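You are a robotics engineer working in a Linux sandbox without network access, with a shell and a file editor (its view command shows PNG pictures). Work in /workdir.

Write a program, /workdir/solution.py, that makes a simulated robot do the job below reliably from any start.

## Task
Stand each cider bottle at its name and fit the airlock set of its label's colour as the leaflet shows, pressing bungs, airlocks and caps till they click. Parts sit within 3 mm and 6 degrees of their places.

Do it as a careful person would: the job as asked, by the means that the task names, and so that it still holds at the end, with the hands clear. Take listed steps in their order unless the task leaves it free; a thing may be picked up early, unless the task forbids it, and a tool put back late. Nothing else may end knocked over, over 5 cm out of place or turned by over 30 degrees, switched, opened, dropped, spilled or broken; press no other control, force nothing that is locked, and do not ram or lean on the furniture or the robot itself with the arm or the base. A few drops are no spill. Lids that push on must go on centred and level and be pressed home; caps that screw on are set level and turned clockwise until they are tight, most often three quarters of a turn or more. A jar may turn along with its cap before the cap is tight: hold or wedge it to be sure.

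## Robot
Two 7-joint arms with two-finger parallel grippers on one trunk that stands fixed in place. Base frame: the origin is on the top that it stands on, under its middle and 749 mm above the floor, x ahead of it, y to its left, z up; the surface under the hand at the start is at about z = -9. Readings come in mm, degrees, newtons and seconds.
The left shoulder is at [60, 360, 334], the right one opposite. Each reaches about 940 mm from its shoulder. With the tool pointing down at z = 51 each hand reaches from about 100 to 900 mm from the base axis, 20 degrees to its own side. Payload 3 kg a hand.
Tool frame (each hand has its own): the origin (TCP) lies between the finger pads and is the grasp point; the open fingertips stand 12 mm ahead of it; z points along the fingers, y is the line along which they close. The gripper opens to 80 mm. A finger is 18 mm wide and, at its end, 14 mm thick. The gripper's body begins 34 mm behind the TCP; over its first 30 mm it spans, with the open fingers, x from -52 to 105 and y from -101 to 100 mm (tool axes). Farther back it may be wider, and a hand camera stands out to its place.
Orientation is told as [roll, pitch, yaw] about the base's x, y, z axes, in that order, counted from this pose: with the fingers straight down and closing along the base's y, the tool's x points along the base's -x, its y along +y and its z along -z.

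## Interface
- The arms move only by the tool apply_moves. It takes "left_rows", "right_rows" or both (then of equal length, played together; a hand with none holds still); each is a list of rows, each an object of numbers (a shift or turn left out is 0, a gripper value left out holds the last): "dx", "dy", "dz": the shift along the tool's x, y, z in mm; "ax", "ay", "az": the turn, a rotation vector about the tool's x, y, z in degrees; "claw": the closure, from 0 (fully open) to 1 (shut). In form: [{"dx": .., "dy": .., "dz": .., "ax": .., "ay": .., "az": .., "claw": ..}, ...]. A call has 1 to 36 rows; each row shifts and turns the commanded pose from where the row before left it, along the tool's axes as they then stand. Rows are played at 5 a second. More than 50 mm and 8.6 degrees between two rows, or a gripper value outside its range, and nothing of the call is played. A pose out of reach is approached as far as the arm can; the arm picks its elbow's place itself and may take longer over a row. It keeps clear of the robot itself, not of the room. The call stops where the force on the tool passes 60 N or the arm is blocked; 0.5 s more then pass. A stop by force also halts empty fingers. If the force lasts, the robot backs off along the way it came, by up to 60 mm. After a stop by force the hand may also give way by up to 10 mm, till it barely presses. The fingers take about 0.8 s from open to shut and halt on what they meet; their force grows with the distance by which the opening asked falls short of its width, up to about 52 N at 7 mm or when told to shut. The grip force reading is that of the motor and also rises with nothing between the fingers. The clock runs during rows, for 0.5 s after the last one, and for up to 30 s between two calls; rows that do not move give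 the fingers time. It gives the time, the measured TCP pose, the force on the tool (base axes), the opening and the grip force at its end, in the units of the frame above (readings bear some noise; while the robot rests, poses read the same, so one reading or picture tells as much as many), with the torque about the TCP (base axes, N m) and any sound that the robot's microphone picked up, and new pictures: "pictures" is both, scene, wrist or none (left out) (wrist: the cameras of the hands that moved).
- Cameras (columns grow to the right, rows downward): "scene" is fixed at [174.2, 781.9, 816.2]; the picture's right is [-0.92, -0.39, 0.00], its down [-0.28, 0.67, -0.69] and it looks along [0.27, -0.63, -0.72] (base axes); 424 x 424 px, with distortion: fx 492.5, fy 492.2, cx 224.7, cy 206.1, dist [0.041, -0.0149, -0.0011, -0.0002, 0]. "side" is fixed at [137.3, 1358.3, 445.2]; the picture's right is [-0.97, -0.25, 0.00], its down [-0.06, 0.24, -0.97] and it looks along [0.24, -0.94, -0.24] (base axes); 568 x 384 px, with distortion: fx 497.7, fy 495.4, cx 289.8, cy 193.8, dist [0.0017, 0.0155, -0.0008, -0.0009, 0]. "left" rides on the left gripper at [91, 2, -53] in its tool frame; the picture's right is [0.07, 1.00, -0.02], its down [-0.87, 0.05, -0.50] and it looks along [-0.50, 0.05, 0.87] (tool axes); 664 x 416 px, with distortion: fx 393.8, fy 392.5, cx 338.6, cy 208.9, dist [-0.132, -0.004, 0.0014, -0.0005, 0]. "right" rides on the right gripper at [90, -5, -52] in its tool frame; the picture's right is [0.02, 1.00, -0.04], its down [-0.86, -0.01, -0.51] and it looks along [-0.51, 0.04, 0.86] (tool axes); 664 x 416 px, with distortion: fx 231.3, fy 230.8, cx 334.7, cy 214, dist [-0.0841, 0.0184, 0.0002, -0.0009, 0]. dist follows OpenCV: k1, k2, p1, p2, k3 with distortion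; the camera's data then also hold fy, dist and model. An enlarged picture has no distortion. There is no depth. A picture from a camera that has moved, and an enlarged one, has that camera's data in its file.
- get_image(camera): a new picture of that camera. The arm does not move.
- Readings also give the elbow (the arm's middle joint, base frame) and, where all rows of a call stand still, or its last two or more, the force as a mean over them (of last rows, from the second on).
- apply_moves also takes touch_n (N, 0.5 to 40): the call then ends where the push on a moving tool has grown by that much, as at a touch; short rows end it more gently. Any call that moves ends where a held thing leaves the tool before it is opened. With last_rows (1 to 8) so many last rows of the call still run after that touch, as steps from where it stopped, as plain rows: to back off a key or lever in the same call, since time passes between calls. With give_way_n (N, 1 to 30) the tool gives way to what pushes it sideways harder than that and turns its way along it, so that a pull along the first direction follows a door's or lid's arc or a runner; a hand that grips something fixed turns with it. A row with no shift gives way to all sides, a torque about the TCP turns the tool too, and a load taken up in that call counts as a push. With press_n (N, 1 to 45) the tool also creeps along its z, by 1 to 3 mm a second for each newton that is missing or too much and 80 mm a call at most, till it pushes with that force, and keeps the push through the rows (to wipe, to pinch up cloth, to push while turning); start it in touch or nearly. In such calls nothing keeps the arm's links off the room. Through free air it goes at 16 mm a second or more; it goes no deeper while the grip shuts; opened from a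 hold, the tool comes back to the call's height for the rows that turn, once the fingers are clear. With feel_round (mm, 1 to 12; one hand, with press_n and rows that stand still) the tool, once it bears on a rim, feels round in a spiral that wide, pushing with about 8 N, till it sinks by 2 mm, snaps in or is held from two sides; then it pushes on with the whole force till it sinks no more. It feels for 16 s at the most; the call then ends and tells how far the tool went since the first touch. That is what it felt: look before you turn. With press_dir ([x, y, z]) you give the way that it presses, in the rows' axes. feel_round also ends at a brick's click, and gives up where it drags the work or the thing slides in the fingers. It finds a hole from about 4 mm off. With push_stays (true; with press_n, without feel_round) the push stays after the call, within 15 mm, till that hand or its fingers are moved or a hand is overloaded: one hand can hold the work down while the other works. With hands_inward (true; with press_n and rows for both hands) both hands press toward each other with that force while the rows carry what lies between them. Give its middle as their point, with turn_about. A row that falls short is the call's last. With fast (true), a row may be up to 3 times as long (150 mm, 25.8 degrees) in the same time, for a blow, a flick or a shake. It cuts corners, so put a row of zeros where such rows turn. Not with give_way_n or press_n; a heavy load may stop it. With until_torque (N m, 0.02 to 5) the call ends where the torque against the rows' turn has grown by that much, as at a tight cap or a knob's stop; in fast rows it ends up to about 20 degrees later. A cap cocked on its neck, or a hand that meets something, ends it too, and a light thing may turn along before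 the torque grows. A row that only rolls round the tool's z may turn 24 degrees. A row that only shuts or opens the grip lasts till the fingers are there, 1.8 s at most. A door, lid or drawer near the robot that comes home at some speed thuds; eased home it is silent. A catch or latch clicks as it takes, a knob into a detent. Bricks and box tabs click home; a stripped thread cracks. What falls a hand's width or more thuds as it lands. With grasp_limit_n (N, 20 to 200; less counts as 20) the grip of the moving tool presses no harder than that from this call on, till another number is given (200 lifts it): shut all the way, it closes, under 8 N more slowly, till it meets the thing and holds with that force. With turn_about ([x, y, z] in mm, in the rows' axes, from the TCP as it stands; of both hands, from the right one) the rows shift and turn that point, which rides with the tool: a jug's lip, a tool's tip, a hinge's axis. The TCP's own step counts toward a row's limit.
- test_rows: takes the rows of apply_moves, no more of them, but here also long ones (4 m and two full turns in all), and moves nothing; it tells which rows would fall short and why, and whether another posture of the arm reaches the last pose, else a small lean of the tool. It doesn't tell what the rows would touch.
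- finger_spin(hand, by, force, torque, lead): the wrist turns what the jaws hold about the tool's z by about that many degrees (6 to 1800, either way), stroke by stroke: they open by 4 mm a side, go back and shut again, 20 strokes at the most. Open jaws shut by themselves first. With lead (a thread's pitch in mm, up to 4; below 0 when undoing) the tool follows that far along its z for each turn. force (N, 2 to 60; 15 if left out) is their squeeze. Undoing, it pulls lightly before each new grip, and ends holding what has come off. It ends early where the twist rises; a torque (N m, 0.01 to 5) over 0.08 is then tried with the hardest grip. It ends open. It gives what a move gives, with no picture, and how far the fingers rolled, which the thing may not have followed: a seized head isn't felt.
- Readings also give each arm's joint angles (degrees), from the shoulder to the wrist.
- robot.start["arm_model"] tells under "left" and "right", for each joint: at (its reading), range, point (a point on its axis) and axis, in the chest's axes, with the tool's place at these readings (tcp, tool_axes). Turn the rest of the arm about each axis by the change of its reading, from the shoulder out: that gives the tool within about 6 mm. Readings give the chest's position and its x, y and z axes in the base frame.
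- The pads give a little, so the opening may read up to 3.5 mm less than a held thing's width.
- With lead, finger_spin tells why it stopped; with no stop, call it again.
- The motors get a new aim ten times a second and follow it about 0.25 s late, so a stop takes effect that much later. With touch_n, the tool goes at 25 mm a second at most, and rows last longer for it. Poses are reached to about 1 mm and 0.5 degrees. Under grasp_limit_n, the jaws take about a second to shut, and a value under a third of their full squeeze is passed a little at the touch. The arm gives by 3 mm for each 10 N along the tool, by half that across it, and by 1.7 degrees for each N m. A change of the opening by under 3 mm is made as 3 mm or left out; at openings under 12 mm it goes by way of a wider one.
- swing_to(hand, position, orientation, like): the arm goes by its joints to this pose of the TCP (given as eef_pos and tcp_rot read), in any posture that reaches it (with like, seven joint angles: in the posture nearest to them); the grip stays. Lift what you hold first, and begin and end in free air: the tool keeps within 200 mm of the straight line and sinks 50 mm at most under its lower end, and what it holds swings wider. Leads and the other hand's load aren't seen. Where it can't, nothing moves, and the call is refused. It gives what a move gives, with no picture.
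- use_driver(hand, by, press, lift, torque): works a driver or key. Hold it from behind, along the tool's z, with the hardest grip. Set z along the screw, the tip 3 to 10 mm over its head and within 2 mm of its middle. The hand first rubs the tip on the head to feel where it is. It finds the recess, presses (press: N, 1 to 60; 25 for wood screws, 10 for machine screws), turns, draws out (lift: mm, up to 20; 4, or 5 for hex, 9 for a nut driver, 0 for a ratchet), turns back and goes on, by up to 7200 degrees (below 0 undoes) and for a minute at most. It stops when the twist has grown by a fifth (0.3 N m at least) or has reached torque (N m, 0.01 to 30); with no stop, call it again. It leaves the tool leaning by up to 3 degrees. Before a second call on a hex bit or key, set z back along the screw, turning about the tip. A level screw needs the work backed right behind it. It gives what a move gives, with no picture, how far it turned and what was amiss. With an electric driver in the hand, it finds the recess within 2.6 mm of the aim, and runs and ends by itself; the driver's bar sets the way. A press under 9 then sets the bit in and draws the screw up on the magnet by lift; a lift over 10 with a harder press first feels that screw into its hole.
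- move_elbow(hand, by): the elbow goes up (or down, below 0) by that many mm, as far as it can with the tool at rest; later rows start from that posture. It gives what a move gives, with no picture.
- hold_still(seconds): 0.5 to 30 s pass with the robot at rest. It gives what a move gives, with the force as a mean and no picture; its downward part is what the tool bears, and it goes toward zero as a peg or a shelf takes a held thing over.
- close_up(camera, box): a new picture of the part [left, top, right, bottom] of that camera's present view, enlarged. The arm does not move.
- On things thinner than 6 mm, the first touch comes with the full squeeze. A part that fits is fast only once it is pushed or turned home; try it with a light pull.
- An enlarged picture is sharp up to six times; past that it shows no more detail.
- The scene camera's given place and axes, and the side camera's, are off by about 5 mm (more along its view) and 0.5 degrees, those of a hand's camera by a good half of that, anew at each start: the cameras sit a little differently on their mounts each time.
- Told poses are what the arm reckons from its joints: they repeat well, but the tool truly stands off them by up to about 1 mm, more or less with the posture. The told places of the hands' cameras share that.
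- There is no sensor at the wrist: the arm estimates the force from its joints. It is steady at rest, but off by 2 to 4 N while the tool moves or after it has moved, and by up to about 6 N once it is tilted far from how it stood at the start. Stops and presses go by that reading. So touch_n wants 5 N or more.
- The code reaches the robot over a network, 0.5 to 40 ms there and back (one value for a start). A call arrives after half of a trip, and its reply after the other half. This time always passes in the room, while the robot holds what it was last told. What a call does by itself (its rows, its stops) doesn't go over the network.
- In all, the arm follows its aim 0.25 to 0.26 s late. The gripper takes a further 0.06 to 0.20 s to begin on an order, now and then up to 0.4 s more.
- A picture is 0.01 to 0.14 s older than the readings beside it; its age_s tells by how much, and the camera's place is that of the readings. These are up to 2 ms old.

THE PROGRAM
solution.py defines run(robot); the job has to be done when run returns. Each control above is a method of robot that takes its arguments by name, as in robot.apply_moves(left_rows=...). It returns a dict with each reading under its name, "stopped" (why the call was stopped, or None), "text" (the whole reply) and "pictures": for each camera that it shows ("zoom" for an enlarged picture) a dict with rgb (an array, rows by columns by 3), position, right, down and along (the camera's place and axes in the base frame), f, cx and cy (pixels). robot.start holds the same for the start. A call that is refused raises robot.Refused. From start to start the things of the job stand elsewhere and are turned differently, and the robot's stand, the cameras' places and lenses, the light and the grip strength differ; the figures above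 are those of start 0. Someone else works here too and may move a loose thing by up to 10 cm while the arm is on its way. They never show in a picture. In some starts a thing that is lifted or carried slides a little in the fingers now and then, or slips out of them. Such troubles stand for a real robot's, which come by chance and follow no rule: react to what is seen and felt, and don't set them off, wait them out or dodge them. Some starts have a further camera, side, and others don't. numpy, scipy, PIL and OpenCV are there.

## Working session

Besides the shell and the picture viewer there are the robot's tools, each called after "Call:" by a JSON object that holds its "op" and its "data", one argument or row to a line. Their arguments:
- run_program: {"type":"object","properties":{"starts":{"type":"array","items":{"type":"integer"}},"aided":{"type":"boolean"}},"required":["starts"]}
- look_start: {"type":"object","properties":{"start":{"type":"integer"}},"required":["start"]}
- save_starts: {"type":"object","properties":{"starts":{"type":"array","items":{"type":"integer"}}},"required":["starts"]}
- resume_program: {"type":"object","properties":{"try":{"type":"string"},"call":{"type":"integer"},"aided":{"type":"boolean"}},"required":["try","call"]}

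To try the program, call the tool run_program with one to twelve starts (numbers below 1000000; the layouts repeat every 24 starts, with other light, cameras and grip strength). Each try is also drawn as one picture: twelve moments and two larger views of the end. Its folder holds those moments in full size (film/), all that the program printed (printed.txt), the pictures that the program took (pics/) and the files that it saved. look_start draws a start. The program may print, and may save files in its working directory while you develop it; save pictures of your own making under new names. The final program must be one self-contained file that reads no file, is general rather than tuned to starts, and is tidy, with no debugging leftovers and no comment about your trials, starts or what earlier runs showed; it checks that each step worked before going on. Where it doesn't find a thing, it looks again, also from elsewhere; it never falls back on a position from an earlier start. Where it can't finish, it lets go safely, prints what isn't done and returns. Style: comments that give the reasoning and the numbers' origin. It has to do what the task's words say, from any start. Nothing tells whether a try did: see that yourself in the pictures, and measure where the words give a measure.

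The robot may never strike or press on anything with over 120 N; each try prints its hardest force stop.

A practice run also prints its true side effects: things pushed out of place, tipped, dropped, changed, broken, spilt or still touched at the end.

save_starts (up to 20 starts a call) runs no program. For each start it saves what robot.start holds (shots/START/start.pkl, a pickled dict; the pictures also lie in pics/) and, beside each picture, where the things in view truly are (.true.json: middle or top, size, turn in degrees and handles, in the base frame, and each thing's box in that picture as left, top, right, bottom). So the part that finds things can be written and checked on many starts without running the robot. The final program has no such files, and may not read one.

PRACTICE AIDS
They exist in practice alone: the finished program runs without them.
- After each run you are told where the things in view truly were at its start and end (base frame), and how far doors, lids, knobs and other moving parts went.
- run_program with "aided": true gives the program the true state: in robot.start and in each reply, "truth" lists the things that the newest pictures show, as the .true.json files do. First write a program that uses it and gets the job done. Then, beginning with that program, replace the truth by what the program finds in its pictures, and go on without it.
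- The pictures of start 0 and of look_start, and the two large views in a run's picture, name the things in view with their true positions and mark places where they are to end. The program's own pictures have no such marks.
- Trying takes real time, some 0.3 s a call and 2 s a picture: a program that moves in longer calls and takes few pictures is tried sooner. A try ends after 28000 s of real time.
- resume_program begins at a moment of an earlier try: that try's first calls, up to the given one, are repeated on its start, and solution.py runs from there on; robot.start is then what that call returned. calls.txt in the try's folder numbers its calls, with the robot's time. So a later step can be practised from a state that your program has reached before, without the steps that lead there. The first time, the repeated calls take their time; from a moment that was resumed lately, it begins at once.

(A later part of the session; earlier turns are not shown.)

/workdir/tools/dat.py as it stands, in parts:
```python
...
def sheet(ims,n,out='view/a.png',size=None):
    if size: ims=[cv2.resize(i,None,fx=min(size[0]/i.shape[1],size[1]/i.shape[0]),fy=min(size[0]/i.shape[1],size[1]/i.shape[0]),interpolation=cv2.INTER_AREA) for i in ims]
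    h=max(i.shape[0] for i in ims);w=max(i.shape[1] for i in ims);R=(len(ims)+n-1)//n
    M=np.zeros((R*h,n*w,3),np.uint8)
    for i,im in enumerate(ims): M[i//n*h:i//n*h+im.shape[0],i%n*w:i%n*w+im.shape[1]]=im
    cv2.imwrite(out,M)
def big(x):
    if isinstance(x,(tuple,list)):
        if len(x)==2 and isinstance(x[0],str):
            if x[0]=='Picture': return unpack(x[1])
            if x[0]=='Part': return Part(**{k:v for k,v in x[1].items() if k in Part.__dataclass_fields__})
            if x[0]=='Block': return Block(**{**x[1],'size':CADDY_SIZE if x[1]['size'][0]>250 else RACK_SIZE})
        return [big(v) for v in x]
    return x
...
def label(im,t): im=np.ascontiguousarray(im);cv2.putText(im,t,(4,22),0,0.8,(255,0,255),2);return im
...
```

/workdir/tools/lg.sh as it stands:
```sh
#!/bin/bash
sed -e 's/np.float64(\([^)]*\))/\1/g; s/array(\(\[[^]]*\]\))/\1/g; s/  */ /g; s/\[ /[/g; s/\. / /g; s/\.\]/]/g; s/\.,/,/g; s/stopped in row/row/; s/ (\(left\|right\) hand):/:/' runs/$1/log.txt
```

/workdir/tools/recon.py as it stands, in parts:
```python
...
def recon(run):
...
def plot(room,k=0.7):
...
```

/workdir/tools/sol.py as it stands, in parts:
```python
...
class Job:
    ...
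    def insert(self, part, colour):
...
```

```bash
cd /workdir && cat src/65_survey.py src/70_plan.py
```

```text
# ---------------------------------------------------------------------------------------------
# Looking round before the work
# ---------------------------------------------------------------------------------------------

# For the left camera: x, y and how far ahead it looks. The first four are near the robot and show
# the tall things before the hand flies over them; with the last two they cover its half of the table.
SURVEY_STATIONS = ((270, 140, 400), (200, 150, 0), (210, 500, 0), (280, 440, 400), (500, 480, 0), (500, 160, 0))
SURVEY_HEIGHT = 530.0


def survey(hands):
    """Look at the whole table: its points by stereo, and views as (hand number, picture)."""
    maps, views = [], []
    for number, hand in enumerate(hands):
        hand.other.park()
        for x, y, ahead in SURVEY_STATIONS:
            below = np.array([x, y * hand.side, 0.0])
            try:
                hand.go(*hand.viewpoints(below + (ahead + 1) * X, [below + SURVEY_HEIGHT * UP], (-90, 90)))
            except Trouble:
                continue  # the stations overlap, so the others see most of it
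            hand.rest()
            first = hand.look()
            hand.move(hand.place + first.axes @ (35, 35, 0))  # aslant, so that the table's grain can be matched
            hand.rest()
            maps.append(depth_map(first, hand.look()))
            views.append((number, first))
            if not ahead:
                views.append((number, hand.look(below + np.outer((-230, 230), X + Y))))
    return agreed_points(maps), views


def calibration_views(hand, caddy):
    """The caddy from above, with the hand turned four ways, and aslant from four sides.

    Turning the hand turns the camera's error with it, which tells it from the caddy's place;
    near and far views tell an error along the camera's axis from the caddy's size.
    """
    hand.other.park()
    for lean, azimuth, distance in ((0, 0, 250), (0, 90, 150), (0, 180, 250), (0, 270, 150),
                                    (35, 270, 230), (35, 180, 230), (35, 90, 230), (35, 0, 230)):
        heading = turn(UP, caddy.yaw + azimuth) @ X
        places, axes = hand.viewpoints(caddy.top, caddy.top + offsets([distance], [lean], [caddy.yaw + azimuth]),
                                       range(0, 360, 15))
        try:
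            hand.go(places, axes, 0 if lean else (angle_between(axes[:, :, 0] * (1, 1, 0), heading) / 25) ** 2)
        except Trouble:
            continue
        hand.rest()
        yield hand.look()


def offsets(distances, leans, azimuths):
    return np.array([turn(UP, azimuth) @ turn(Y, lean) @ UP * distance
                     for distance in distances for lean in leans for azimuth in azimuths])


def look_from(hands, target, ways, skip=(), dislike=0.0):
    """Aim a camera at the target from the easiest of these offsets with a free line of sight; gives the hand."""
    rolls = (-90, 0, 90, 180)
    sight = hands[0].room.gaps(target + np.linspace(0.15, 1, 15)[:, None] * ways[:, None], 0.0, skip).min(1)
    dislike = np.repeat(dislike + np.maximum(30 - sight, 0) / 3, len(rolls))
    poses = {hand: hand.viewpoints(target, target + ways, rolls) for hand in hands}
    for hand in sorted(hands, key=lambda hand: np.min(hand.reach(*poses[hand])[1] + dislike) + hand.is_parked):
        try:
            hand.other.park()
            hand.go(*poses[hand], dislike)
        except Trouble:
            continue
        hand.rest()
        return hand
    raise Trouble("no camera can be brought to look there")


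CIDERS = {"green": "APPLE", "yellow": "PEAR", "red": "CHERRY"}  # what the label of each colour says
WELLS = (0, -1, 1)
# Width and height of each name on the caddy's plates, whose middles lie 14.4 mm under its top edge.
LETTERING = {"APPLE": (68, 14.4), "PEAR": (64, 16.8), "CHERRY": (68, 12)}
PLATE_PIXEL = 0.4


def plate_points(caddy, side, well):
    """Points of the caddy's long face under a well, laid out as a picture of it from outside."""
    along, down = np.meshgrid(np.arange(-39, 39, PLATE_PIXEL), np.arange(2, 27, PLATE_PIXEL))
    across = np.full(down.shape, side * CADDY_SIZE[1] / 2)
    return caddy.at(np.stack([well * WELL_PITCH - side * along, across, -down], -1))


def strokes(ink, seen):
    """The seen part of some lettering, blurred so that the typeface hardly matters, and rid of shadows."""
    fine, coarse = (ndimage.gaussian_filter(ink * seen, width) / (ndimage.gaussian_filter(seen, width) + 1e-6)
                    for width in (2, (2, 12)))
    return (fine - coarse) * seen


def printed(name):
    ink = cv2.putText(np.zeros((80, 400), np.uint8), name, (10, 65), cv2.FONT_HERSHEY_DUPLEX, 2, 1, 6)
    x, y, width, height = cv2.boundingRect(ink)
    size = [round(length / PLATE_PIXEL) for length in LETTERING[name]]
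    ink = cv2.resize(1.0 * ink[y:y + height, x:x + width], size, interpolation=cv2.INTER_AREA)
    ink = np.pad(ink, [2 * [23 - size[1] // 2], 2 * [90 - size[0] // 2]])  # 3 mm less all round than is sampled
    return strokes(ink, np.ones_like(ink))


def read_plate(picture, points):
    """The colour of the label whose name stands at these points, if half of it can be seen; else None."""
    def correlate(image, pattern):
        return cv2.matchTemplate(image.astype(np.float32), pattern.astype(np.float32), cv2.TM_CCORR)

    pixels = picture.project(points)
    seen = 1.0 * ndimage.binary_erosion(picture.shows(pixels), iterations=4)
    face = strokes(-np.log(sample(picture.rgb, pixels).mean(-1) + 10), seen)
    for colour, name in CIDERS.items():
        word = printed(name)
        scale = np.sqrt((correlate(face ** 2, np.ones_like(word)) + 1) * (correlate(seen, word ** 2) + 1))
        if seen.mean() > 0.35 and np.max(correlate(face, word) / scale) > 0.65:  # 0.85 if right, 0.3 if wrong
            return colour
    return None


def read_names(hands, pictures):
    """For each label's colour, the number of the well (-1, 0 or 1) whose plate bears that cider's name."""
    room, caddy = hands[0].room, hands[0].room.caddy
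    names = {-1: {}, 1: {}}  # only one of the long sides has plates

    def read(picture, side):
        outward, middle = caddy.axes[:, 1] * side, caddy.at(side * CADDY_SIZE * Y / 2)
        if unit(picture.position - middle) @ outward > 0.15:
            picture = picture.without([part for part in room.parts if (part.middle - middle) @ outward > 0])
            for well in WELLS:
                if colour := read_plate(picture, plate_points(caddy, side, well)):
                    names[side][colour] = well

    for picture, side in product(pictures, names):
        read(picture, side)
    for whim, well, side in product((1, 5, 9), WELLS, names):  # later looks are from ever less obvious places
        if len(names[side]) < 2 and well not in names[side].values() and not names[-side]:
            points = plate_points(caddy, side, well).reshape(-1, 3)
            ways = offsets((210, 330), (20, 35, 50), caddy.yaw + 90 * side + np.arange(-60, 61, 20))
            dislike = 12 * (1 - unit(ways) @ caddy.axes[:, 1] * side) + hands[0].random.uniform(0, whim, len(ways))
            with suppress(Trouble):
                read(look_from(hands, points.mean(0), ways, [caddy], dislike).look(2 * points - points.mean(0)), side)
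            note("plates", None, side, well, names)
    wells = max(names.values(), key=len)
    if len(set(wells.values())) < 2:  # two names settle the third, which saves a look where there is no room for it
        raise Trouble("the names on the caddy cannot be read")
    return {colour: wells.get(colour, -sum(wells.values())) for colour in COLOURS}

# ---------------------------------------------------------------------------------------------
# Choosing how to hold a part and from which side to come
# ---------------------------------------------------------------------------------------------

HOVER = 50.0  # the hand comes straight down from this height, from which its camera sees the spot
PAD_MIDDLE, PAD_HALF = np.array([0, 0, 3.5]), np.array([9, 0, 8.5])  # the pads, in the tool's frame

# How far the fingers reach down from a part's top. They stay above the bottle's lip when they hold a
# bung by its flange, above the table with a cap, and let most of a bell hang down into its cup.
GRIP_DEPTHS = {"bottle": 19, "bung": 10, "airlock": 31, "bell": 9, "cap": 9.5}
SLANTS = (0, 12, 20, 27, 35, 43, 49, 55, 62)  # of the fingers against the part's axis
SIDE_GRIPS = {"bottle": (82,), "bung": (20,), "airlock": (38, 70), "bell": (17,), "cap": (6,)}  # from the foot
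AWKWARD = 14.0  # costs above this mean a poor view, a joint near its limit, or under 3 mm of room


def slanted(slants):
    """A part's axis in the tool's frame for each slant, to either side, with a cost for each."""
    for slant in sorted({*slants, *np.negative(slants)}):
        # A slant that brings the camera over the hand lets the load hide its seat, so it costs more.
        yield turn(Y, slant) @ -UP, slant / 8 if slant > 0 else -slant / 12 + (slant / 20) ** 2


def final_grips(part):
    """The ways of holding the part by its top, to fit it: (the part in the tool's frame, a cost)."""
    for axis, cost in slanted(SLANTS):
        top = PAD_MIDDLE + axis * (GRIP_DEPTHS[part.kind] * part.scale - np.abs(axis) @ PAD_HALF)
        # A bottle that is lifted off its side by the neck twists in the fingers, so that is the last resort.
        unsure = part.kind == "bottle" and part.lying
        yield replace(part, foot=top - axis * part.length, axis=axis), cost + AWKWARD * unsure


def table_grips(part):
    """The ways of holding the part just to move it about on the table."""
    if not part.lying:
        for held, cost in final_grips(part):
            yield held if part.axis[2] > 0 else held.flipped, cost / 2
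        return
    for axis, _ in slanted([90] if part.kind == "bottle" else range(45, 136, 15)):  # a bottle just fits in the hand
        for height in SIDE_GRIPS[part.kind]:
            yield replace(part, foot=PAD_MIDDLE - axis * height * part.scale, axis=axis), 4 * abs(axis[2])
    # What has rolled against something is pinched end to end; an airlock by its cup, just above the stem.
    begin, ahead = (SUNK["airlock"] * part.scale, FINGERTIP + 7) if part.kind == "airlock" else (0, FINGERTIP - 4)
    for axis in (Y, -Y) if part.kind != "bottle" else ():
        yield replace(part, foot=ahead * UP - axis * (begin + part.length) / 2, axis=axis), 6


def pushes(part):
    """The ways of setting the fingertips' lowest edge on the part's top, to press it home."""
    for axis, cost in slanted((0, 15, 30, 45)):
        yield replace(part, foot=PAD_MIDDLE - np.sign(axis) * PAD_HALF - axis * part.length, axis=axis), cost


def grip_width(held):
    if abs(held.axis[1]) > 0.7:
        return 2 * abs(held.top[1])
    middle = (PAD_MIDDLE - held.foot) @ held.axis
    return 2 * held.radius_at((middle + np.linspace(-8, 8, 9)).clip(1, held.length - 1)).max()


def lift_needed(places, axes, opening, room):
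    """By how much these poses have to be raised to keep the fingertips 1.5 mm off the table."""
    corner = PAD_HALF + (opening / 2 + FINGER_THICKNESS) * Y
    lowest = places[..., 2] + axes[..., 2, :] @ PAD_MIDDLE - np.abs(axes[..., 2, :]) @ corner
    return np.maximum(room.table + 1.5 - lowest, 0)


@dataclass
class Station:
    """Where a hand works on a part, and its arm's posture while it hovers above that."""
    cost: float
    hand: Hand = None
    part: Part = None
    held: Part = None
    place: np.ndarray = None
    axes: np.ndarray = None
    posture: np.ndarray = None
    opening: float = 0.0


def find_station(hand, part, held, skip, opening=None):
    """The best of the poses all round the part's axis in which it lies in the hand as held does."""
    opening = grip_width(held) + 11 if opening is None else opening
    axes = frame_along(part.axis) @ turn(UP, np.arange(0, 360, 10.0)) @ frame_along(held.axis).T
    axes = axes[(np.abs(axes[:, 2, 1]) < 0.36) & (axes[:, 2, 2] < 0.05)]  # closing within 20 degrees of level
    places = part.foot - axes @ held.foot
    lift = lift_needed(places, axes, opening, hand.room)
    places[:, 2] += lift
    centres, radii = hand_spheres(opening)
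    spheres = places[:, None] + centres @ inverse(axes)
    gap = np.min([hand.room.gaps(spheres + rise * UP, radii, skip) for rise in (0, 12, 28, HOVER)], 0)
    gap[:, FINGER_SPHERES:] = np.minimum(gap, spheres[..., 2] - radii - hand.room.table)[:, FINGER_SPHERES:] - 2
    gap = gap.min(1)
    roomy = gap > (-1 if hand.load else 1)  # a grip comes out a little other than planned
    roomy &= (lift < 8) | (np.abs(axes[:, 2, 1]) < 0.12)
    places, axes, gap = places[roomy], axes[roomy], gap[roomy]
    if not len(gap):
        return Station(np.inf)
    above, cost = hand.reach(places + HOVER * UP, axes)
    below = hand.arm.follow(hand.arm.follow(above, places + HOVER / 2 * UP, axes), places - 10 * UP, axes)
    possible = hand.arm.allowed(below, 4) & (below[:, 3] > 40) & (hand.arm_gaps(below, hand.other.parked) > 0)
    if hand.load:
        possible &= hand.travel_gaps(above) > -5
    cost = np.where(possible, np.maximum(cost, hand.arm.awkwardness(below)) + 8 * np.exp(-gap / 5), np.inf)
    cost += 1 + axes[:, 2, 2] + 15 * np.abs(axes[:, 2, 1])  # if at all possible from above, and closing level
    for place, tried in hand.letdowns:  # the axes differ by 0.6 when they are 25 degrees apart
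        cost += 6 * (np.linalg.norm(places - place, axis=1) < 25) * (np.linalg.norm(axes - tried, axis=(1, 2)) < 0.6)
    best = cost.argmin()
    return Station(cost[best], hand, part, held, places[best], axes[best], above[best], opening)


def ways_to_take(hands, part, grips, skip):
    """The stations from which the part can be taken with this family of grips, the best first."""
    stations = []
    for held, cost in grips(part):
        for hand in hands:
            station = find_station(hand, part, held, [part] + skip)
            stations.append(replace(station, cost=station.cost + cost))
    return sorted((station for station in stations if station.cost < np.inf), key=lambda station: station.cost)


def best_take(takes, goal, skip):
    """Of these stations, the one whose grip also serves best at the goal, with the cost of both ends."""
    best = Station(np.inf)
    for take in takes:
        if take.cost < best.cost:
            cost = take.cost + find_station(take.hand, goal, take.held, [take.part] + skip).cost
            best = min(best, replace(take, cost=cost), key=lambda station: station.cost)
    return best


def free_spots(room, part):
    """Places on the table where a part can wait, best first: roomy, and in easy reach of both hands."""
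    spots = level_grid([(280, -400), (640, 400)], 40, room.table).reshape(-1, 3)
    rings = np.multiply.outer((30, 70, 110), circle(UP, 30)) + 15 * UP
    around = room.gaps(spots[:, None, None] + rings, 0.0, [part])
    costs = np.linalg.norm(spots[:, :2] - (430, 0), axis=1) / 15 - around.mean((1, 2))
    usable = (around[:, 0].min(1) > 30) & room.on_table(spots[:, None, None] + rings).all((1, 2))
    chosen = []
    for spot in spots[usable][np.argsort(costs[usable])]:
        if all(np.linalg.norm(spot - other) > 100 for other in chosen):
            chosen.append(spot)
    return chosen


def waiting_poses(room, part):
    """Where and how the part can be set down; the state is "missing" where it will then tip over."""
    spots, state = free_spots(room, part)[:6], "loose"
    tilt = {"bottle": 0, "airlock": 90}.get(part.kind, 90 * part.lying)
    # Near the table the hand turns what stands on its head by some 70 degrees at the most, enough to tip
    # a bung or a bell. A cap has to be stood on its rim, for which the rack's top gives the room.
    if part.axis[2] < -0.7 and part.kind == "cap":
        spots, tilt = room.on_rack((-0.5, 0.5)), 90
    elif part.axis[2] < -0.7:
        spots, tilt, state = [spot + 6 * UP for spot in spots], 115, "missing"
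    return [replace(pose, state=state) for spot in spots for pose in resting_poses(part, spot, [tilt], 8)]


def plan_fetch(hands, part, goal, support):
    """The next station on the part's way to the goal, and where to set down what is taken there (None: at the goal).

    Where one grip won't do, the part is first moved to a free spot, or else a neighbour that hems it in.
    """
    room = hands[0].room
    best, stopover = best_take(ways_to_take(hands, part, final_grips, []), goal, support), None
    if best.cost < AWKWARD:
        return best, stopover
    takes = ways_to_take(hands, part, table_grips, [])
    for pose in waiting_poses(room, part):
        first = best_take(takes, pose, [])
        if first.cost < best.cost - 2:
            second = best_take(ways_to_take(hands, pose, final_grips, [part]), goal, [part] + support)
            if second.cost < best.cost - 2:
                best, stopover = replace(first, cost=max(first.cost, second.cost)), pose
    for other in room.parts:
        if best.cost > AWKWARD and other.state == "loose" and 0 < np.linalg.norm(other.middle - part.middle) < 200:
            freed = ways_to_take(hands, part, table_grips, [other])
            if freed and (not takes or freed[0].cost < takes[0].cost - 3):
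                moves = ways_to_take(hands, other, table_grips, [])
                for pose in waiting_poses(room, other):
                    first = best_take(moves, pose, [])
                    if first.cost < best.cost - 2 and np.linalg.norm(pose.middle - part.middle) > 160:
                        best, stopover = first, pose
    if best.cost == np.inf:
        raise Trouble(f"no hand can get at the {part} and bring it to its place")
    return best, stopover


def pose_for(part, held, axes):
    """The tool's pose, turned as little as can be from these axes, in which held comes to lie on part."""
    axes = shortest_turn(axes @ held.axis, part.axis) @ axes
    return part.foot - axes @ held.foot, axes
```

```bash
cd /workdir && cat tools/recon.py && cat tools/final.py && cat tools/show.py && tools/lg.sh 032_start22 | sed -n 1,140p | cut -c1-200
```

```text
import sys;sys.path.insert(0,'/workdir/tools')
from dat import *
class Rb: pass
def recon(run):
    N=notes(run);r=Rb();r.start=pickle.load(open('shots/0/start.pkl','rb'))
    d={t:(x,tr) for t,x,tr in N[::-1]}
    points,views=big(d['survey'][0]);points=points.astype(float);caddy,errors,near=big(d['calibrated'][0])
    room=Room();room.map_table(points);room.caddy=caddy;room.table=caddy.at(-CADDY_SIZE*UP)[2]
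    views=[p.corrected(errors[n]) for n,p in views]
    room.rack,ag=find_block(room,views,RACK_SIZE,caddy.scale)
    room.parts=big(d['found'][0]);room.map_clutter(points)
    L=Hand('left',r,room);R=Hand('right',r,room);L.other=R;R.other=L;L.posture=L.parked;R.posture=R.parked
    return room,L,R,views,N
def plot(room,k=0.7):
    H=int(900*k);W=int(1500*k);im=np.full((H,W,3),230,np.uint8);f=lambda p:(int((750-p[1])*k),int((850-p[0])*k))
    h=(room.clutter==0).sum(2)*10
    for i,j in zip(*np.nonzero(h)):
        p=room.LOW[:2]+np.array([i,j])*10;cv2.rectangle(im,f(p),f(p+10),[int(v) for v in cv2.applyColorMap(np.uint8([[min(255,h[i,j]*.7)]]),cv2.COLORMAP_TURBO)[0,0]],-1)
    for b in(room.caddy,room.rack): cv2.polylines(im,[np.array([f(b.at(b.size*(x,y,0)/2)) for x,y in((1,1),(1,-1),(-1,-1),(-1,1))])],True,(0,60,120),2)
    for y in(360,-360): cv2.circle(im,f((60,y)),int(92*k),(0,0,0),1)
    C={'red':(0,0,255),'green':(0,160,0),'yellow':(0,190,220),'white':(120,120,120)}
    for p in room.parts:
        for t in np.linspace(0.5,p.length-.5,12): cv2.circle(im,f(p.foot+t*p.axis),int(p.radius_at(t)*k),C[p.colour],-1)
    return im
if __name__=='__main__':
    sheet([label(plot(recon(r)[0],0.5),r) for r in sys.argv[1:]],2)
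import glob,re,ast,sys
s=''.join(open(f).read() for f in sorted(glob.glob('/workdir/src/*.py')))
s=''.join(l for l in s.splitlines(True) if not l.strip().startswith('note('))
s=re.sub(r'\n+(# -{20,}\n# [^\n]*\n# -{20,})',r'\n\n\n\1',s);s=re.sub(r'\n{4,}','\n\n\n',s).rstrip('\n')+'\n'
open('/workdir/solution.py','w').write(s)
t=ast.parse(s)
for i,l in enumerate(s.splitlines(),1):
    if len(l)>120: print('long',i,len(l),l.strip()[:60])
for f in ast.walk(t):
    if isinstance(f,ast.FunctionDef):
        st={n.id for n in ast.walk(f) if isinstance(n,ast.Name) and isinstance(n.ctx,ast.Store)}|{a.arg for a in f.args.args}
        ld={n.id for n in ast.walk(f) if isinstance(n,ast.Name) and isinstance(n.ctx,ast.Load)}
        if st-ld-{'_','self'}: print('unused in',f.name,st-ld-{'_','self'})
for w in set(re.findall(r'(?:def|class) (\w+)',s)+re.findall(r'\b[A-Z_]{3,}\b',s)):
    if len(re.findall(r'\b'+w+r'\b',s))<2 and not w.startswith('__'): print('once',w)
print(len(s.splitlines()),'lines')
import sys;sys.path.insert(0,'/workdir/tools')
from dat import *
ims=[];N=None
for a in sys.argv[1:]:
    if 'start' in a: run=a;N=notes(run);continue
    tag,d,tr=N[int(a)];d=big(d);pic=d[0];T=[t for t in d[1:3] if isinstance(t,(Part,Block))][-1:]
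    im=pic.rgb[:,:,::-1].copy();im[pic.hidden]=im[pic.hidden]*(1,.8,.8)
    for t in T:
        P=t.outline(pic.position)[0];P=P[pic.depth(P)>20]
        for u in pic.project(P): cv2.circle(im,(int(u[0]*4),int(u[1]*4)),5,(255,0,255),-1,cv2.LINE_AA,2)
    ims.append(label(im,f'{run[4:]} {a} {tag}'))
sheet(ims,3,size=(500,400))
#0 start 
 1 apply l 3.8 [585.2 216.5 419 ] F [-0.3 0.6 -1.3] w 80.1 
 2 apply l 5.3 [585.2 216.5 418.9] F [-0.2 0.6 -1.4] w 0.0 
 3 apply r 7.6 [452.6 -267.3 419.7] F [-0.8 0 0.2] w 80.1 
 4 apply r 8.9 [452.5 -267.3 419.7] F [-0.9 0.1 0.3] w 0.0 
 14 apply l 21.5 [385.8 176.4 507.4] F [-0.8 1.3 -1.7] w 0.0 
 20 apply l 26.2 [279.1 185.8 442.6] F [-3.3 1.7 -0.2] w 0.0 
 29 apply l 33.4 [289.5 536 442.1] F [-3.7 1.5 -0.9] w 0.0 
 36 apply l 38.2 [395.4 475.8 507.8] F [-1.9 -0.1 -0.6] w 0.0 
 43 apply l 44.6 [579.5 515.9 441.8] F [-2.6 1.2 0 ] w 0.0 
 52 apply l 52.8 [579 195.6 442.2] F [-3.4 1.5 -0.8] w 0.0 
 66 apply r 68.9 [397.5 -98.7 508.4] F [-1 -0.5 1.7] w 0.0 
 72 apply r 73.8 [288.7 -108.2 435.5] F [1.3 -0.5 -1.7] w 0.0 
 82 apply r 83.2 [299 -458.5 435.7] F [1.8 0.2 -1.1] w 0.0 
 89 apply r 88.1 [408.4 -398.5 508.2] F [0.1 -1.1 -0.3] w 0.0 
 96 apply r 94.6 [589 -438 435.6] F [0.8 -0.6 -1 ] w 0.0 
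 105 apply r 101.1 [588.9 -118.2 435.7] F [-0.7 -1.1 0.5] w 0.0 
#1 survey 
#2 calibrated Block(size=[300, 100, 32], top=[270.8, 147.5, 21.2], yaw=94.31458378979292, scale=0.9519892640309462) [[-0.9 -1.7 -1.7 -0.1 -0.3 -0.1]
 [-0.8 -2 1 0.2 -0.2 0 ]] 0.99 16 
#3 rack Block(size=[200, 60, 30], top=[462.8, -196 , 18.7], yaw=49.92296261912986, scale=0.9519892640309462) 1.0 
#4 found [0.84, 0.86, 0.71, 0.97, 0.93, 0.89, 0.74, 0.71, 0.81, 0.97, 0.89, 0.96, 0.93, 0.92, 0.82] 
#5 plan yellow bottle right 0.5 0 None 
 201 apply r 222.8 [270.5 -723.4 463.6] F [-0.1 -0.1 0.6] w 41.6 
#6 measure yellow bottle [0.1 -0.3 0.1] 0 0.91 | err [-0.1 0.6 -0.8] prior [-0.1 0.9 -0.9] tilt 0
 214 apply r 236.1 [438.6 251.4 177.7] F [-2.1 -1.5 0.6] w 41.6 
 215 apply r 238.8 [437.7 251.7 127 ] F [-1.6 -0.6 0.4] w 41.6 
 216 apply r 239.9 [437.8 251.8 127.1] F [-1.2 -0.1 0.5] w 29.9 
 217 apply r 242.2 [438 252.2 177.8] F [-1.2 -0.1 -5 ] w 29.9 
#7 load yellow bottle [1 0.2 -0.4] 0.0 0.86 | err [-0.5 -0.8 0.5] prior [0.1 -0 0.1] tilt -0
#8 caddy [0.4 -0.4 -0.1] 0.97 
 226 apply r 250.4 [271 147.8 163.3] F [-0.6 0 -3.1] w 29.9 
 227 apply r 253.6 [271.3 149.2 134.8] F [0.4 -0.4 -1.2] w 29.9 row 12: TOUCH 
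#9 touch [-0.1 0.6 0.6] 
 228 apply r 254.5 [271.3 149.2 134.9] F [0.6 -0.5 0.9] w 41.1 
 229 apply r 256.0 [271.1 149.8 185.3] F [-1.1 0.6 1.1] w 41.1 
#10 measure yellow bottle [-0.2 1.6 0.1] 0 0.87 | err [-0.4 0.1 -0.1] prior [-0.2 -1.5 -0.2] tilt 0
#11 done yellow bottle home 
Setback SAB: tip green bottle 0 1.7
 238 apply l 269.1 [270.2 723.3 464.6] F [-0.7 -0.6 -1.2] w 41.1 
#12 measure green bottle [0.8 -0.1 0.1] 0 0.84 | err [-0.2 -0 -0.7] prior [-1.1 0.1 -0.9] tilt 0
 244 apply l 274.4 [409.6 419.9 178.9] F [-0.1 2.4 -1.2] w 41.1 
 245 apply l 276.8 [409.7 420.2 130 ] F [-1 0.8 0.9] w 41.1 
 246 apply l 277.9 [409.7 420.2 129.9] F [-0.8 0.5 0.8] w 29.6 
 247 apply l 279.5 [409.5 420.4 180.2] F [-1.5 1.6 -4.8] w 29.6 
#13 load green bottle [-0.4 0.4 1.2] 0.0 0.67 | err [-0.5 0.5 -1.4] prior [-0.7 0.2 -0.1] tilt -0
 255 apply l 287.6 [521 79.4 144.9] F [-1.6 0.7 -3.5] w 29.6 
 256 apply l 290.1 [437 108.6 126.3] F [0.2 -0.6 3.6] w 29.4 
 257 apply l 291.7 [436.6 108.8 126.4] F [0.7 0.9 -0.8] w 60.3 
 258 apply l 293.6 [439 108.7 182.7] F [0.5 0 -1.8] w 60.3 
 259 apply l 294.3 [436.7 109 186.6] F [0.1 1.5 -0.1] w 60.3 
Setback with the green bottle: sabotage.
#14 search green bottle 0 0.93 [436.8 170.5 20.2] [-0.9 0.3 0 ] 
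#15 examine green bottle 3 0.75 [434.4 171.8 21.1] [-0.9 0.3 -0 ] 
#16 plan green bottle left 8.8 -90 [440 0 62.1] 
 285 apply l 322.9 [514.1 94.1 96.2] F [-2.2 2.7 -2 ] w 70.2 
#17 measure green bottle [0 -0.1 0.1] 0 0.81 | err [0.4 -0.4 0.2] prior [0.4 -0.2 0.1] tilt -0
 293 apply l 330.6 [428.2 174.7 75.2] F [-0.6 0.3 -1.1] w 70.2 
 294 apply l 333.1 [428.2 174.4 24.3] F [-2 0.2 1.8] w 70.2 
 295 apply l 334.7 [428.1 174.4 24.3] F [-1.5 0.4 1 ] w 58.5 
 296 apply l 336.3 [427.3 173.8 74.3] F [-0.8 0.6 -4 ] w 58.5 
 297 apply l 338.8 [427.3 173.6 186.9] F [0.2 1.1 -4.9] w 58.5 
#18 load green bottle [-0.1 0.5 0.8] 0.3 0.75 | err [0.8 0.1 -0.4] prior [0.6 -0.2 0.5] tilt 0
#19 load green bottle [0.7 -0.2 -0 ] 0.6 0.73 | err [-0.3 -0.1 -0.1] prior [-0.1 -0.2 -0.8] tilt -0
 309 apply l 349.4 [438.6 -3.4 83 ] F [-1.9 2.2 -9.1] w 58.5 
 310 apply l 351.7 [438.8 -3.6 69.8] F [-3 3.4 -7 ] w 58.5 row 9: TOUCH 
 311 apply l 352.6 [438.8 -3.6 69.8] F [-3 3.6 -5.2] w 69.7 
 312 apply l 354.1 [438.4 -3.9 120 ] F [-1.6 2.5 -5.2] w 69.7 
#20 plan green bottle right 0.9 0 None 
 322 apply r 369.4 [270.2 -724.1 464.3] F [-0.2 -1.3 0.8] w 41.1 
#21 measure green bottle [-0 -0.3 0.1] 0 0.89 | err [-0 0.7 -0.8] prior [0 1 -0.9] tilt 0
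 330 apply r 379.3 [440.4 0.3 178.1] F [-0.9 -0.5 0.5] w 41.1 
 331 apply r 381.8 [440 -0.2 127.6] F [0 -0.5 1.8] w 41.1 
 332 apply r 382.8 [440.1 -0.3 127.6] F [0.3 -0.8 1.8] w 30.4 
 333 apply r 384.3 [439.4 -0.6 178.1] F [0.1 -0.1 -0.9] w 30.4 
#22 load green bottle [0.6 0 -0.4] 0.1 0.9 | err [0.5 -0.2 0.2] prior [0.2 0.3 -0.2] tilt -0
#23 caddy [0.1 0.4 -0.2] 0.93 
 345 apply r 394.3 [262.6 242.6 165 ] F [1.3 0.2 -1.6] w 30.4 
 346 apply r 397.4 [263.8 243.2 135.3] F [-0.4 -0.1 -2.6] w 30.4 row 12: TOUCH 
#24 touch [0.7 0.1 0.6] 
 347 apply r 398.4 [263.8 243.2 135.4] F [-0.4 0 -0.2] w 41.6 
 348 apply r 400.0 [264 243 185.8] F [-0.1 -1.2 1 ] w 41.6 
#25 measure green bottle [0.9 0.3 0.1] 0 0.86 | err [-0.5 0.8 -0.1] prior [-1.4 0.5 -0.2] tilt 0
#26 done green bottle home 
#27 plan red bottle right 3.0 -12 None 
 351 apply r 403.2 [263.9 243 185.6] F [-0.1 -1.2 1 ] w 41.6 
#28 measure red bottle [1.4 0.1 0.1] 0 0.91 | err [-0.4 0.7 -0.7] prior [-1.8 0.6 -0.9] tilt 0
 360 apply r 413.6 [318.5 363.6 178.8] F [-0.1 1 1.6] w 41.6 
 361 apply r 416.1 [318 364.1 129.1] F [-1 0.3 0.6] w 41.6 
 362 apply r 417.2 [318 364.1 129.2] F [-1.2 -0.1 0.6] w 29.6 
 363 apply r 418.7 [317.9 363.4 179.6] F [0.4 0.7 -3.4] w 29.6 
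#29 load red bottle [1 0 -0.5] 0.4 0.89 | err [-0.5 -0.5 0.8] prior [-0 0.3 0.1] tilt 1
#30 caddy [-0.2 -0.3 0.1] 0.91 
 374 apply r 429.5 [277.7 52.9 165.3] F [0.5 -0.9 -2.2] w 29.6 
 375 apply r 432.5 [278 53.3 137.3] F [-1.3 -0.8 -2.9] w 29.6 row 12: TOUCH 
#31 touch [-0.3 0.1 1.3] 
 376 apply r 433.4 [278 53.4 137.3] F [-1.5 -0.5 -0.2] w 41.6 
 377 apply r 435.0 [277.6 52.6 187.3] F [-2 -1.2 0.9] w 41.6 
#32 measure red bottle [-0.3 -0.2 0.1] 0 0.91 | err [-0.4 0.4 -0.1] prior [-0.1 0.6 -0.2] tilt 0
#33 done red bottle home 
#34 plan yellow bung left 4.3 -12 None 
 386 apply l 447.4 [269.8 723.8 463.7] F [-1.2 0.6 -0.5] w 37.7 
#35 measure yellow bung [13.1 -0.8 0.1] 0 0.07 | err [87.1 -2.8 -0.8] prior [74 -2 -0.9] tilt 90
Setback with the yellow bung: the yellow bung is not where it was.
#36 search yellow bung 0 0.95 [74 -142 2.8] [-0.9 -0.2 0.4] 
#37 examine yellow bung 3 0.8 [73.9 -142 3.7] [-1 -0.3 0 ] 
#38 plan yellow bung left 8.8 -75 [600 -40 4.1] 
 421 apply l 494.4 [169 -175 66.8] F [-3.8 3.5 -2.5] w 37.7 
#39 measure yellow bung [-0.4 0.3 -0 ] 0 1.0 | err [-0.5 0.3 -0.3] prior [-0.1 0 -0.3] tilt 0
 429 apply l 501.9 [67.4 -143.5 61.2] F [-1 0.9 -0.8] w 37.7 
 430 apply l 504.4 [68.2 -144.1 11.9] F [-0.8 0.4 1.2] w 37.7 
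 431 apply l 505.6 [68.2 -144.2 12.1] F [-0.7 -0.1 1.5] w 18.7 
 432 apply l 507.1 [68.8 -144.3 62.4] F [-2.9 0.8 -2.4] w 18.5 
#40 load yellow bung [-0.1 0.3 -0.3] 0.2 0.97 | err [-0 -0.5 -0 ] prior [-0.3 -0.3 -0.3] tilt 1
 445 apply l 519.6 [600.1 -34.2 27.9] F [-1.4 0.8 0.1] w 18.5 
 446 apply l 522.2 [599.8 -33.7 12.3] F [-0.6 0.9 2.1] w 18.5 row 10: TOUCH 
 447 apply l 523.1 [599.8 -33.6 12.2] F [-0.3 0.9 1.7] w 37.4 
 448 apply l 524.6 [599.5 -33.8 62.5] F [-1.2 1 -1.5] w 37.4 
#41 plan yellow bung right 8.8 55 None 
 459 apply r 537.6 [270.5 -724 463.5] F [-1.7 0.6 1.1] w 37.4 
 471 apply r 551.9 [599.9 2.3 94 ] F [0.1 -2.3 -0.2] w 37.4 
#42 measure yellow bung [-3.1 0.9 -0 ] 0 1.0 | err [-0.1 -0.1 0 ] prior [3 -1 0.1] tilt 0
 474 apply r 554.2 [599.4 -22.8 56.6] F [1.4 -1.3 -1.7] w 37.4 
 475 apply r 554.9 [597.1 -22 58.7] F [0.4 -1.7 -0.7] w 37.4 
 476 apply r 557.4 [597.3 -21.8 6.4] F [-0.4 -1.5 -0.3] w 37.4 
 477 apply r 558.5 [597.2 -21.9 6.5] F [-0.5 -1.5 -0.9] w 19.0 
 478 apply r 560.1 [597 -22.3 57.2] F [0.6 -2.6 -0.2] w 18.7 
#43 load yellow bung [-0.2 0.5 0.6] 0.2 0.9 | err [1.2 0.6 -0.2] prior [1.7 1.1 0 ] tilt -0
#44 measure yellow bottle [1.9 0.3 0.1] 0 0.74 | err [1.5 0.4 -0.1] prior [-0.4 0.1 -0.1] tilt 0
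 489 apply r 570.6 [274.9 151.4 178.3] F [1.8 0.2 -0.7] w 23.9 
 490 apply r 572.9 [275.1 150.6 159.1] F [0.6 -1.6 -1.1] w 25.7 row 9: TOUCH 
#45 touch [-0.3 0.2 1.4] 
 491 apply r 573.8 [275.1 150.6 159 ] F [0.8 -0.6 -2.4] w 37.7 
 492 apply r 575.4 [274.8 150.2 208.9] F [-0.4 -1.4 -1.9] w 37.7 
#46 done yellow bung - 
 493 apply r 576.8 [274.9 150.3 208.9] F [-0.4 -1.3 -1.8] w 0.0 
#47 measure yellow bung [-1.9 1 0.2] 0 1.0 | err [-0.5 1.4 -1.5] prior [1.5 0.4 -1.6] tilt 0
 499 apply r 584.9 [270.1 150.4 178.7] F [-1.2 0.1 0.8] w 0.0 
 500 apply r 586.9 [270.5 150.9 166.1] F [-2 -1.4 2.3] w 0.0 row 7: TOUCH 
#48 top touch [-0 0.5 1.2] 
```

```bash
cd /workdir && tools/lg.sh 032_start22 | sed -n 141,175p | cut -c1-200; cat tools/dat.py; cat > /tmp/a.py <<'E'
import sys;sys.path.insert(0,'/workdir/tools')
from recon import *
room,L,R,views,N=recon('032_start22')
tag,d,tr=N[52];d=big(d);pics=d[0]
ims=[label(plot(room,0.5),'plan')]+[p.rgb[:,:,::-1].copy() for p in pics]
sheet(ims,2,size=(750,450))
E
python3 /tmp/a.py
```

```text
 501 apply r 587.6 [270.7 151.2 166 ] F [-2.7 -3.1 8.4] w 0.0 
 502 apply r 588.3 [270.7 151.2 165.9] F [-2.6 -3.5 14.3] w 0.0 
 503 apply r 589.1 [270.8 151.3 165.9] F [-3.3 -5.1 20.7] w 0.0 
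 504 apply r 589.8 [270.9 151.3 165.8] F [-4 -6 26.7] w 0.0 
 505 apply r 590.5 [271.4 151.4 165.8] F [-4.1 -7.7 33 ] w 0.0 
 506 apply r 591.2 [271.4 151.3 165.8] F [-4.9 -7.2 37.1] w 0.0 
 507 apply r 591.9 [271.1 151.1 165.6] F [-3.2 -6.1 40.9] w 0.0 
 508 apply r 592.7 [270.9 150.9 164.6] F [-4.8 -6.5 41.4] w 0.0 snap 
 509 apply r 593.8 [270.7 150.5 164.7] F [-2.2 0.3 19.6] w 0.0 
 510 apply r 594.5 [270.3 148.8 165.2] F [-0.6 1.3 9.3] w 0.0 
 511 apply r 596.0 [269.6 147.9 211 ] F [-0.4 0.5 1 ] w 0.0 
 512 apply r 596.7 [269.6 148.8 215.1] F [-1.4 -0.2 0.2] w 0.0 
#49 plan green bung right 0.9 0 None 
 513 apply r 598.7 [269.9 148.7 215 ] F [-1 0.1 0.7] w 38.0 
#50 measure green bung [2.4 1 -0 ] 0 0.28 | err [11.4 -13 0.1] prior [9 -14 0.1] tilt 69
Setback with the green bung: the green bung is not where it was.
#51 search green bung 0 0.93 [356 223 2.8] [-0.5 0.8 0.4] 
#52 examine green bung 3 0.87 [356.2 223 2.3] [-0.5 0.8 0.4] 
Setback with the green bung: no hand can get at the green bung and bring it to its place.
#53 plan red bung left 12.3 -43 [440 0 3.1] 
 551 apply l 648.9 [269.7 723.8 463.7] F [-0.8 0.6 -0.7] w 37.4 
 560 apply l 662.7 [252.3 351.9 104 ] F [-1.1 1.8 0.3] w 37.4 
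#54 measure red bung [-0.8 0.1 0 ] 0 1.0 | err [-0.8 0.1 0.1] prior [0 0 0.1] tilt 0
 563 apply l 664.9 [232.9 327.4 71.1] F [-1.9 1.2 0 ] w 37.4 
 564 apply l 665.7 [231.9 327.7 71 ] F [-1.2 0.7 0 ] w 37.4 
 565 apply l 668.2 [231.4 327.8 20.5] F [-1 2.1 0.9] w 37.4 
 566 apply l 669.3 [231.4 327.8 20.6] F [-1.1 2.2 1.1] w 18.7 
 567 apply l 670.9 [231.6 328.1 70.1] F [-0.2 0.9 -1 ] w 18.7 
#55 load red bung [0.5 0.3 -0.3] 1.0 0.9 | err [0.1 0.1 -0.4] prior [-0.2 -0.1 -1 ] tilt -0
 580 apply l 686.1 [441.1 -2.4 34.7] F [-1.8 1.8 -1.4] w 18.5 
 581 apply l 688.6 [440.1 -3.1 20.3] F [-1.2 2.3 -1.2] w 18.5 row 9: TOUCH 
 582 apply l 689.5 [440 -3.1 20.2] F [-1.1 2.4 -1.4] w 37.4 
 583 apply l 691.0 [439.8 -2.7 70.4] F [-3.1 1.2 -2.7] w 37.4 
#56 plan red bung right 0.6 0 None 
 593 apply r 705.0 [269.7 -723.2 463.7] F [-2.7 -0.5 0.6] w 38.0 
import sys,pickle,time;sys.path.insert(0,'/workdir/tools')
from sol import *
def unpack(d):
    d=dict(d);d['rgb']=cv2.imdecode(d['rgb'],1);d['hidden']=cv2.imdecode(d['hidden'],0)>0;return Picture(**d)
COL={'apple':'green','pear':'yellow','cherry':'red'}
def truth_things(th):
    parts=[];caddy=None;other=[]
    C=[t for t in th if 'caddy' in t['name']][0];s=C['size'][0]/300
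    caddy=Block(CADDY_SIZE,np.array(C['centre'])+16*s*UP,C['yaw'],s)
    for t in th:
        n=t['name'];w=n.split()
        if n.endswith('cider bottle'): kind,col='bottle',COL[w[0]]
        elif w[-1] in('bung','cap','airlock'): kind,col=w[-1],w[0]
        elif w[-1]=='bell': kind,col='bell','white'
        else:
            if 'caddy' not in n: other.append(t)
            continue
        ax=turn(UP,t['yaw'])@turn(Y,-t.get('tilt',0))@UP
        p=Part(kind,col,np.zeros(3),ax,s,'loose');p.foot=np.array(t['centre'])-ax*p.length/2;parts.append(p)
    return caddy,parts,other
def hmap(P,cell=5):
    H=np.full((1100//cell,1700//cell),-99.)
    i=((1000-P[:,0])/cell).astype(int);j=((850-P[:,1])/cell).astype(int);k=(i>=0)&(i<H.shape[0])&(j>=0)&(j<H.shape[1])&(P[:,2]>-60)
    np.maximum.at(H,(i[k],j[k]),P[k,2]);im=cv2.applyColorMap(np.clip((H+30)/400*255,0,255).astype(np.uint8),cv2.COLORMAP_TURBO);im[H<-90]=0;return im
def draw(pic,things,k=1,col=(255,0,255),im=None,**kw):
    if im is None: im=cv2.resize(pic.rgb[:,:,::-1],None,fx=k,fy=k,interpolation=cv2.INTER_CUBIC if k>1 else cv2.INTER_AREA)
    for t in things:
        P=t.outline(pic.position,**kw)[0];P=P[pic.depth(P)>20]
        for u in (pic.project(P)+.5)*k-.5:
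            if 0<=u[0]<im.shape[1]-1 and 0<=u[1]<im.shape[0]-1: im[int(round(u[1])),int(round(u[0]))]=col
    return im
def sheet(ims,n,out='view/a.png',size=None):
    if size: ims=[cv2.resize(i,None,fx=min(size[0]/i.shape[1],size[1]/i.shape[0]),fy=min(size[0]/i.shape[1],size[1]/i.shape[0]),interpolation=cv2.INTER_AREA) for i in ims]
    h=max(i.shape[0] for i in ims);w=max(i.shape[1] for i in ims);R=(len(ims)+n-1)//n
    M=np.zeros((R*h,n*w,3),np.uint8)
    for i,im in enumerate(ims): M[i//n*h:i//n*h+im.shape[0],i%n*w:i%n*w+im.shape[1]]=im
    cv2.imwrite(out,M)
def big(x):
    if isinstance(x,(tuple,list)):
        if len(x)==2 and isinstance(x[0],str):
            if x[0]=='Picture': return unpack(x[1])
            if x[0]=='Part': return Part(**{k:v for k,v in x[1].items() if k in Part.__dataclass_fields__})
            if x[0]=='Block': return Block(**{**x[1],'size':CADDY_SIZE if x[1]['size'][0]>250 else RACK_SIZE})
        return [big(v) for v in x]
    return x
def notes(run): return pickle.load(open(f'/workdir/runs/{run}/notes.pkl','rb'))
def label(im,t): im=np.ascontiguousarray(im);cv2.putText(im,t,(4,22),0,0.8,(255,0,255),2);return im
np.set_printoptions(precision=2,suppress=True,linewidth=200)
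```

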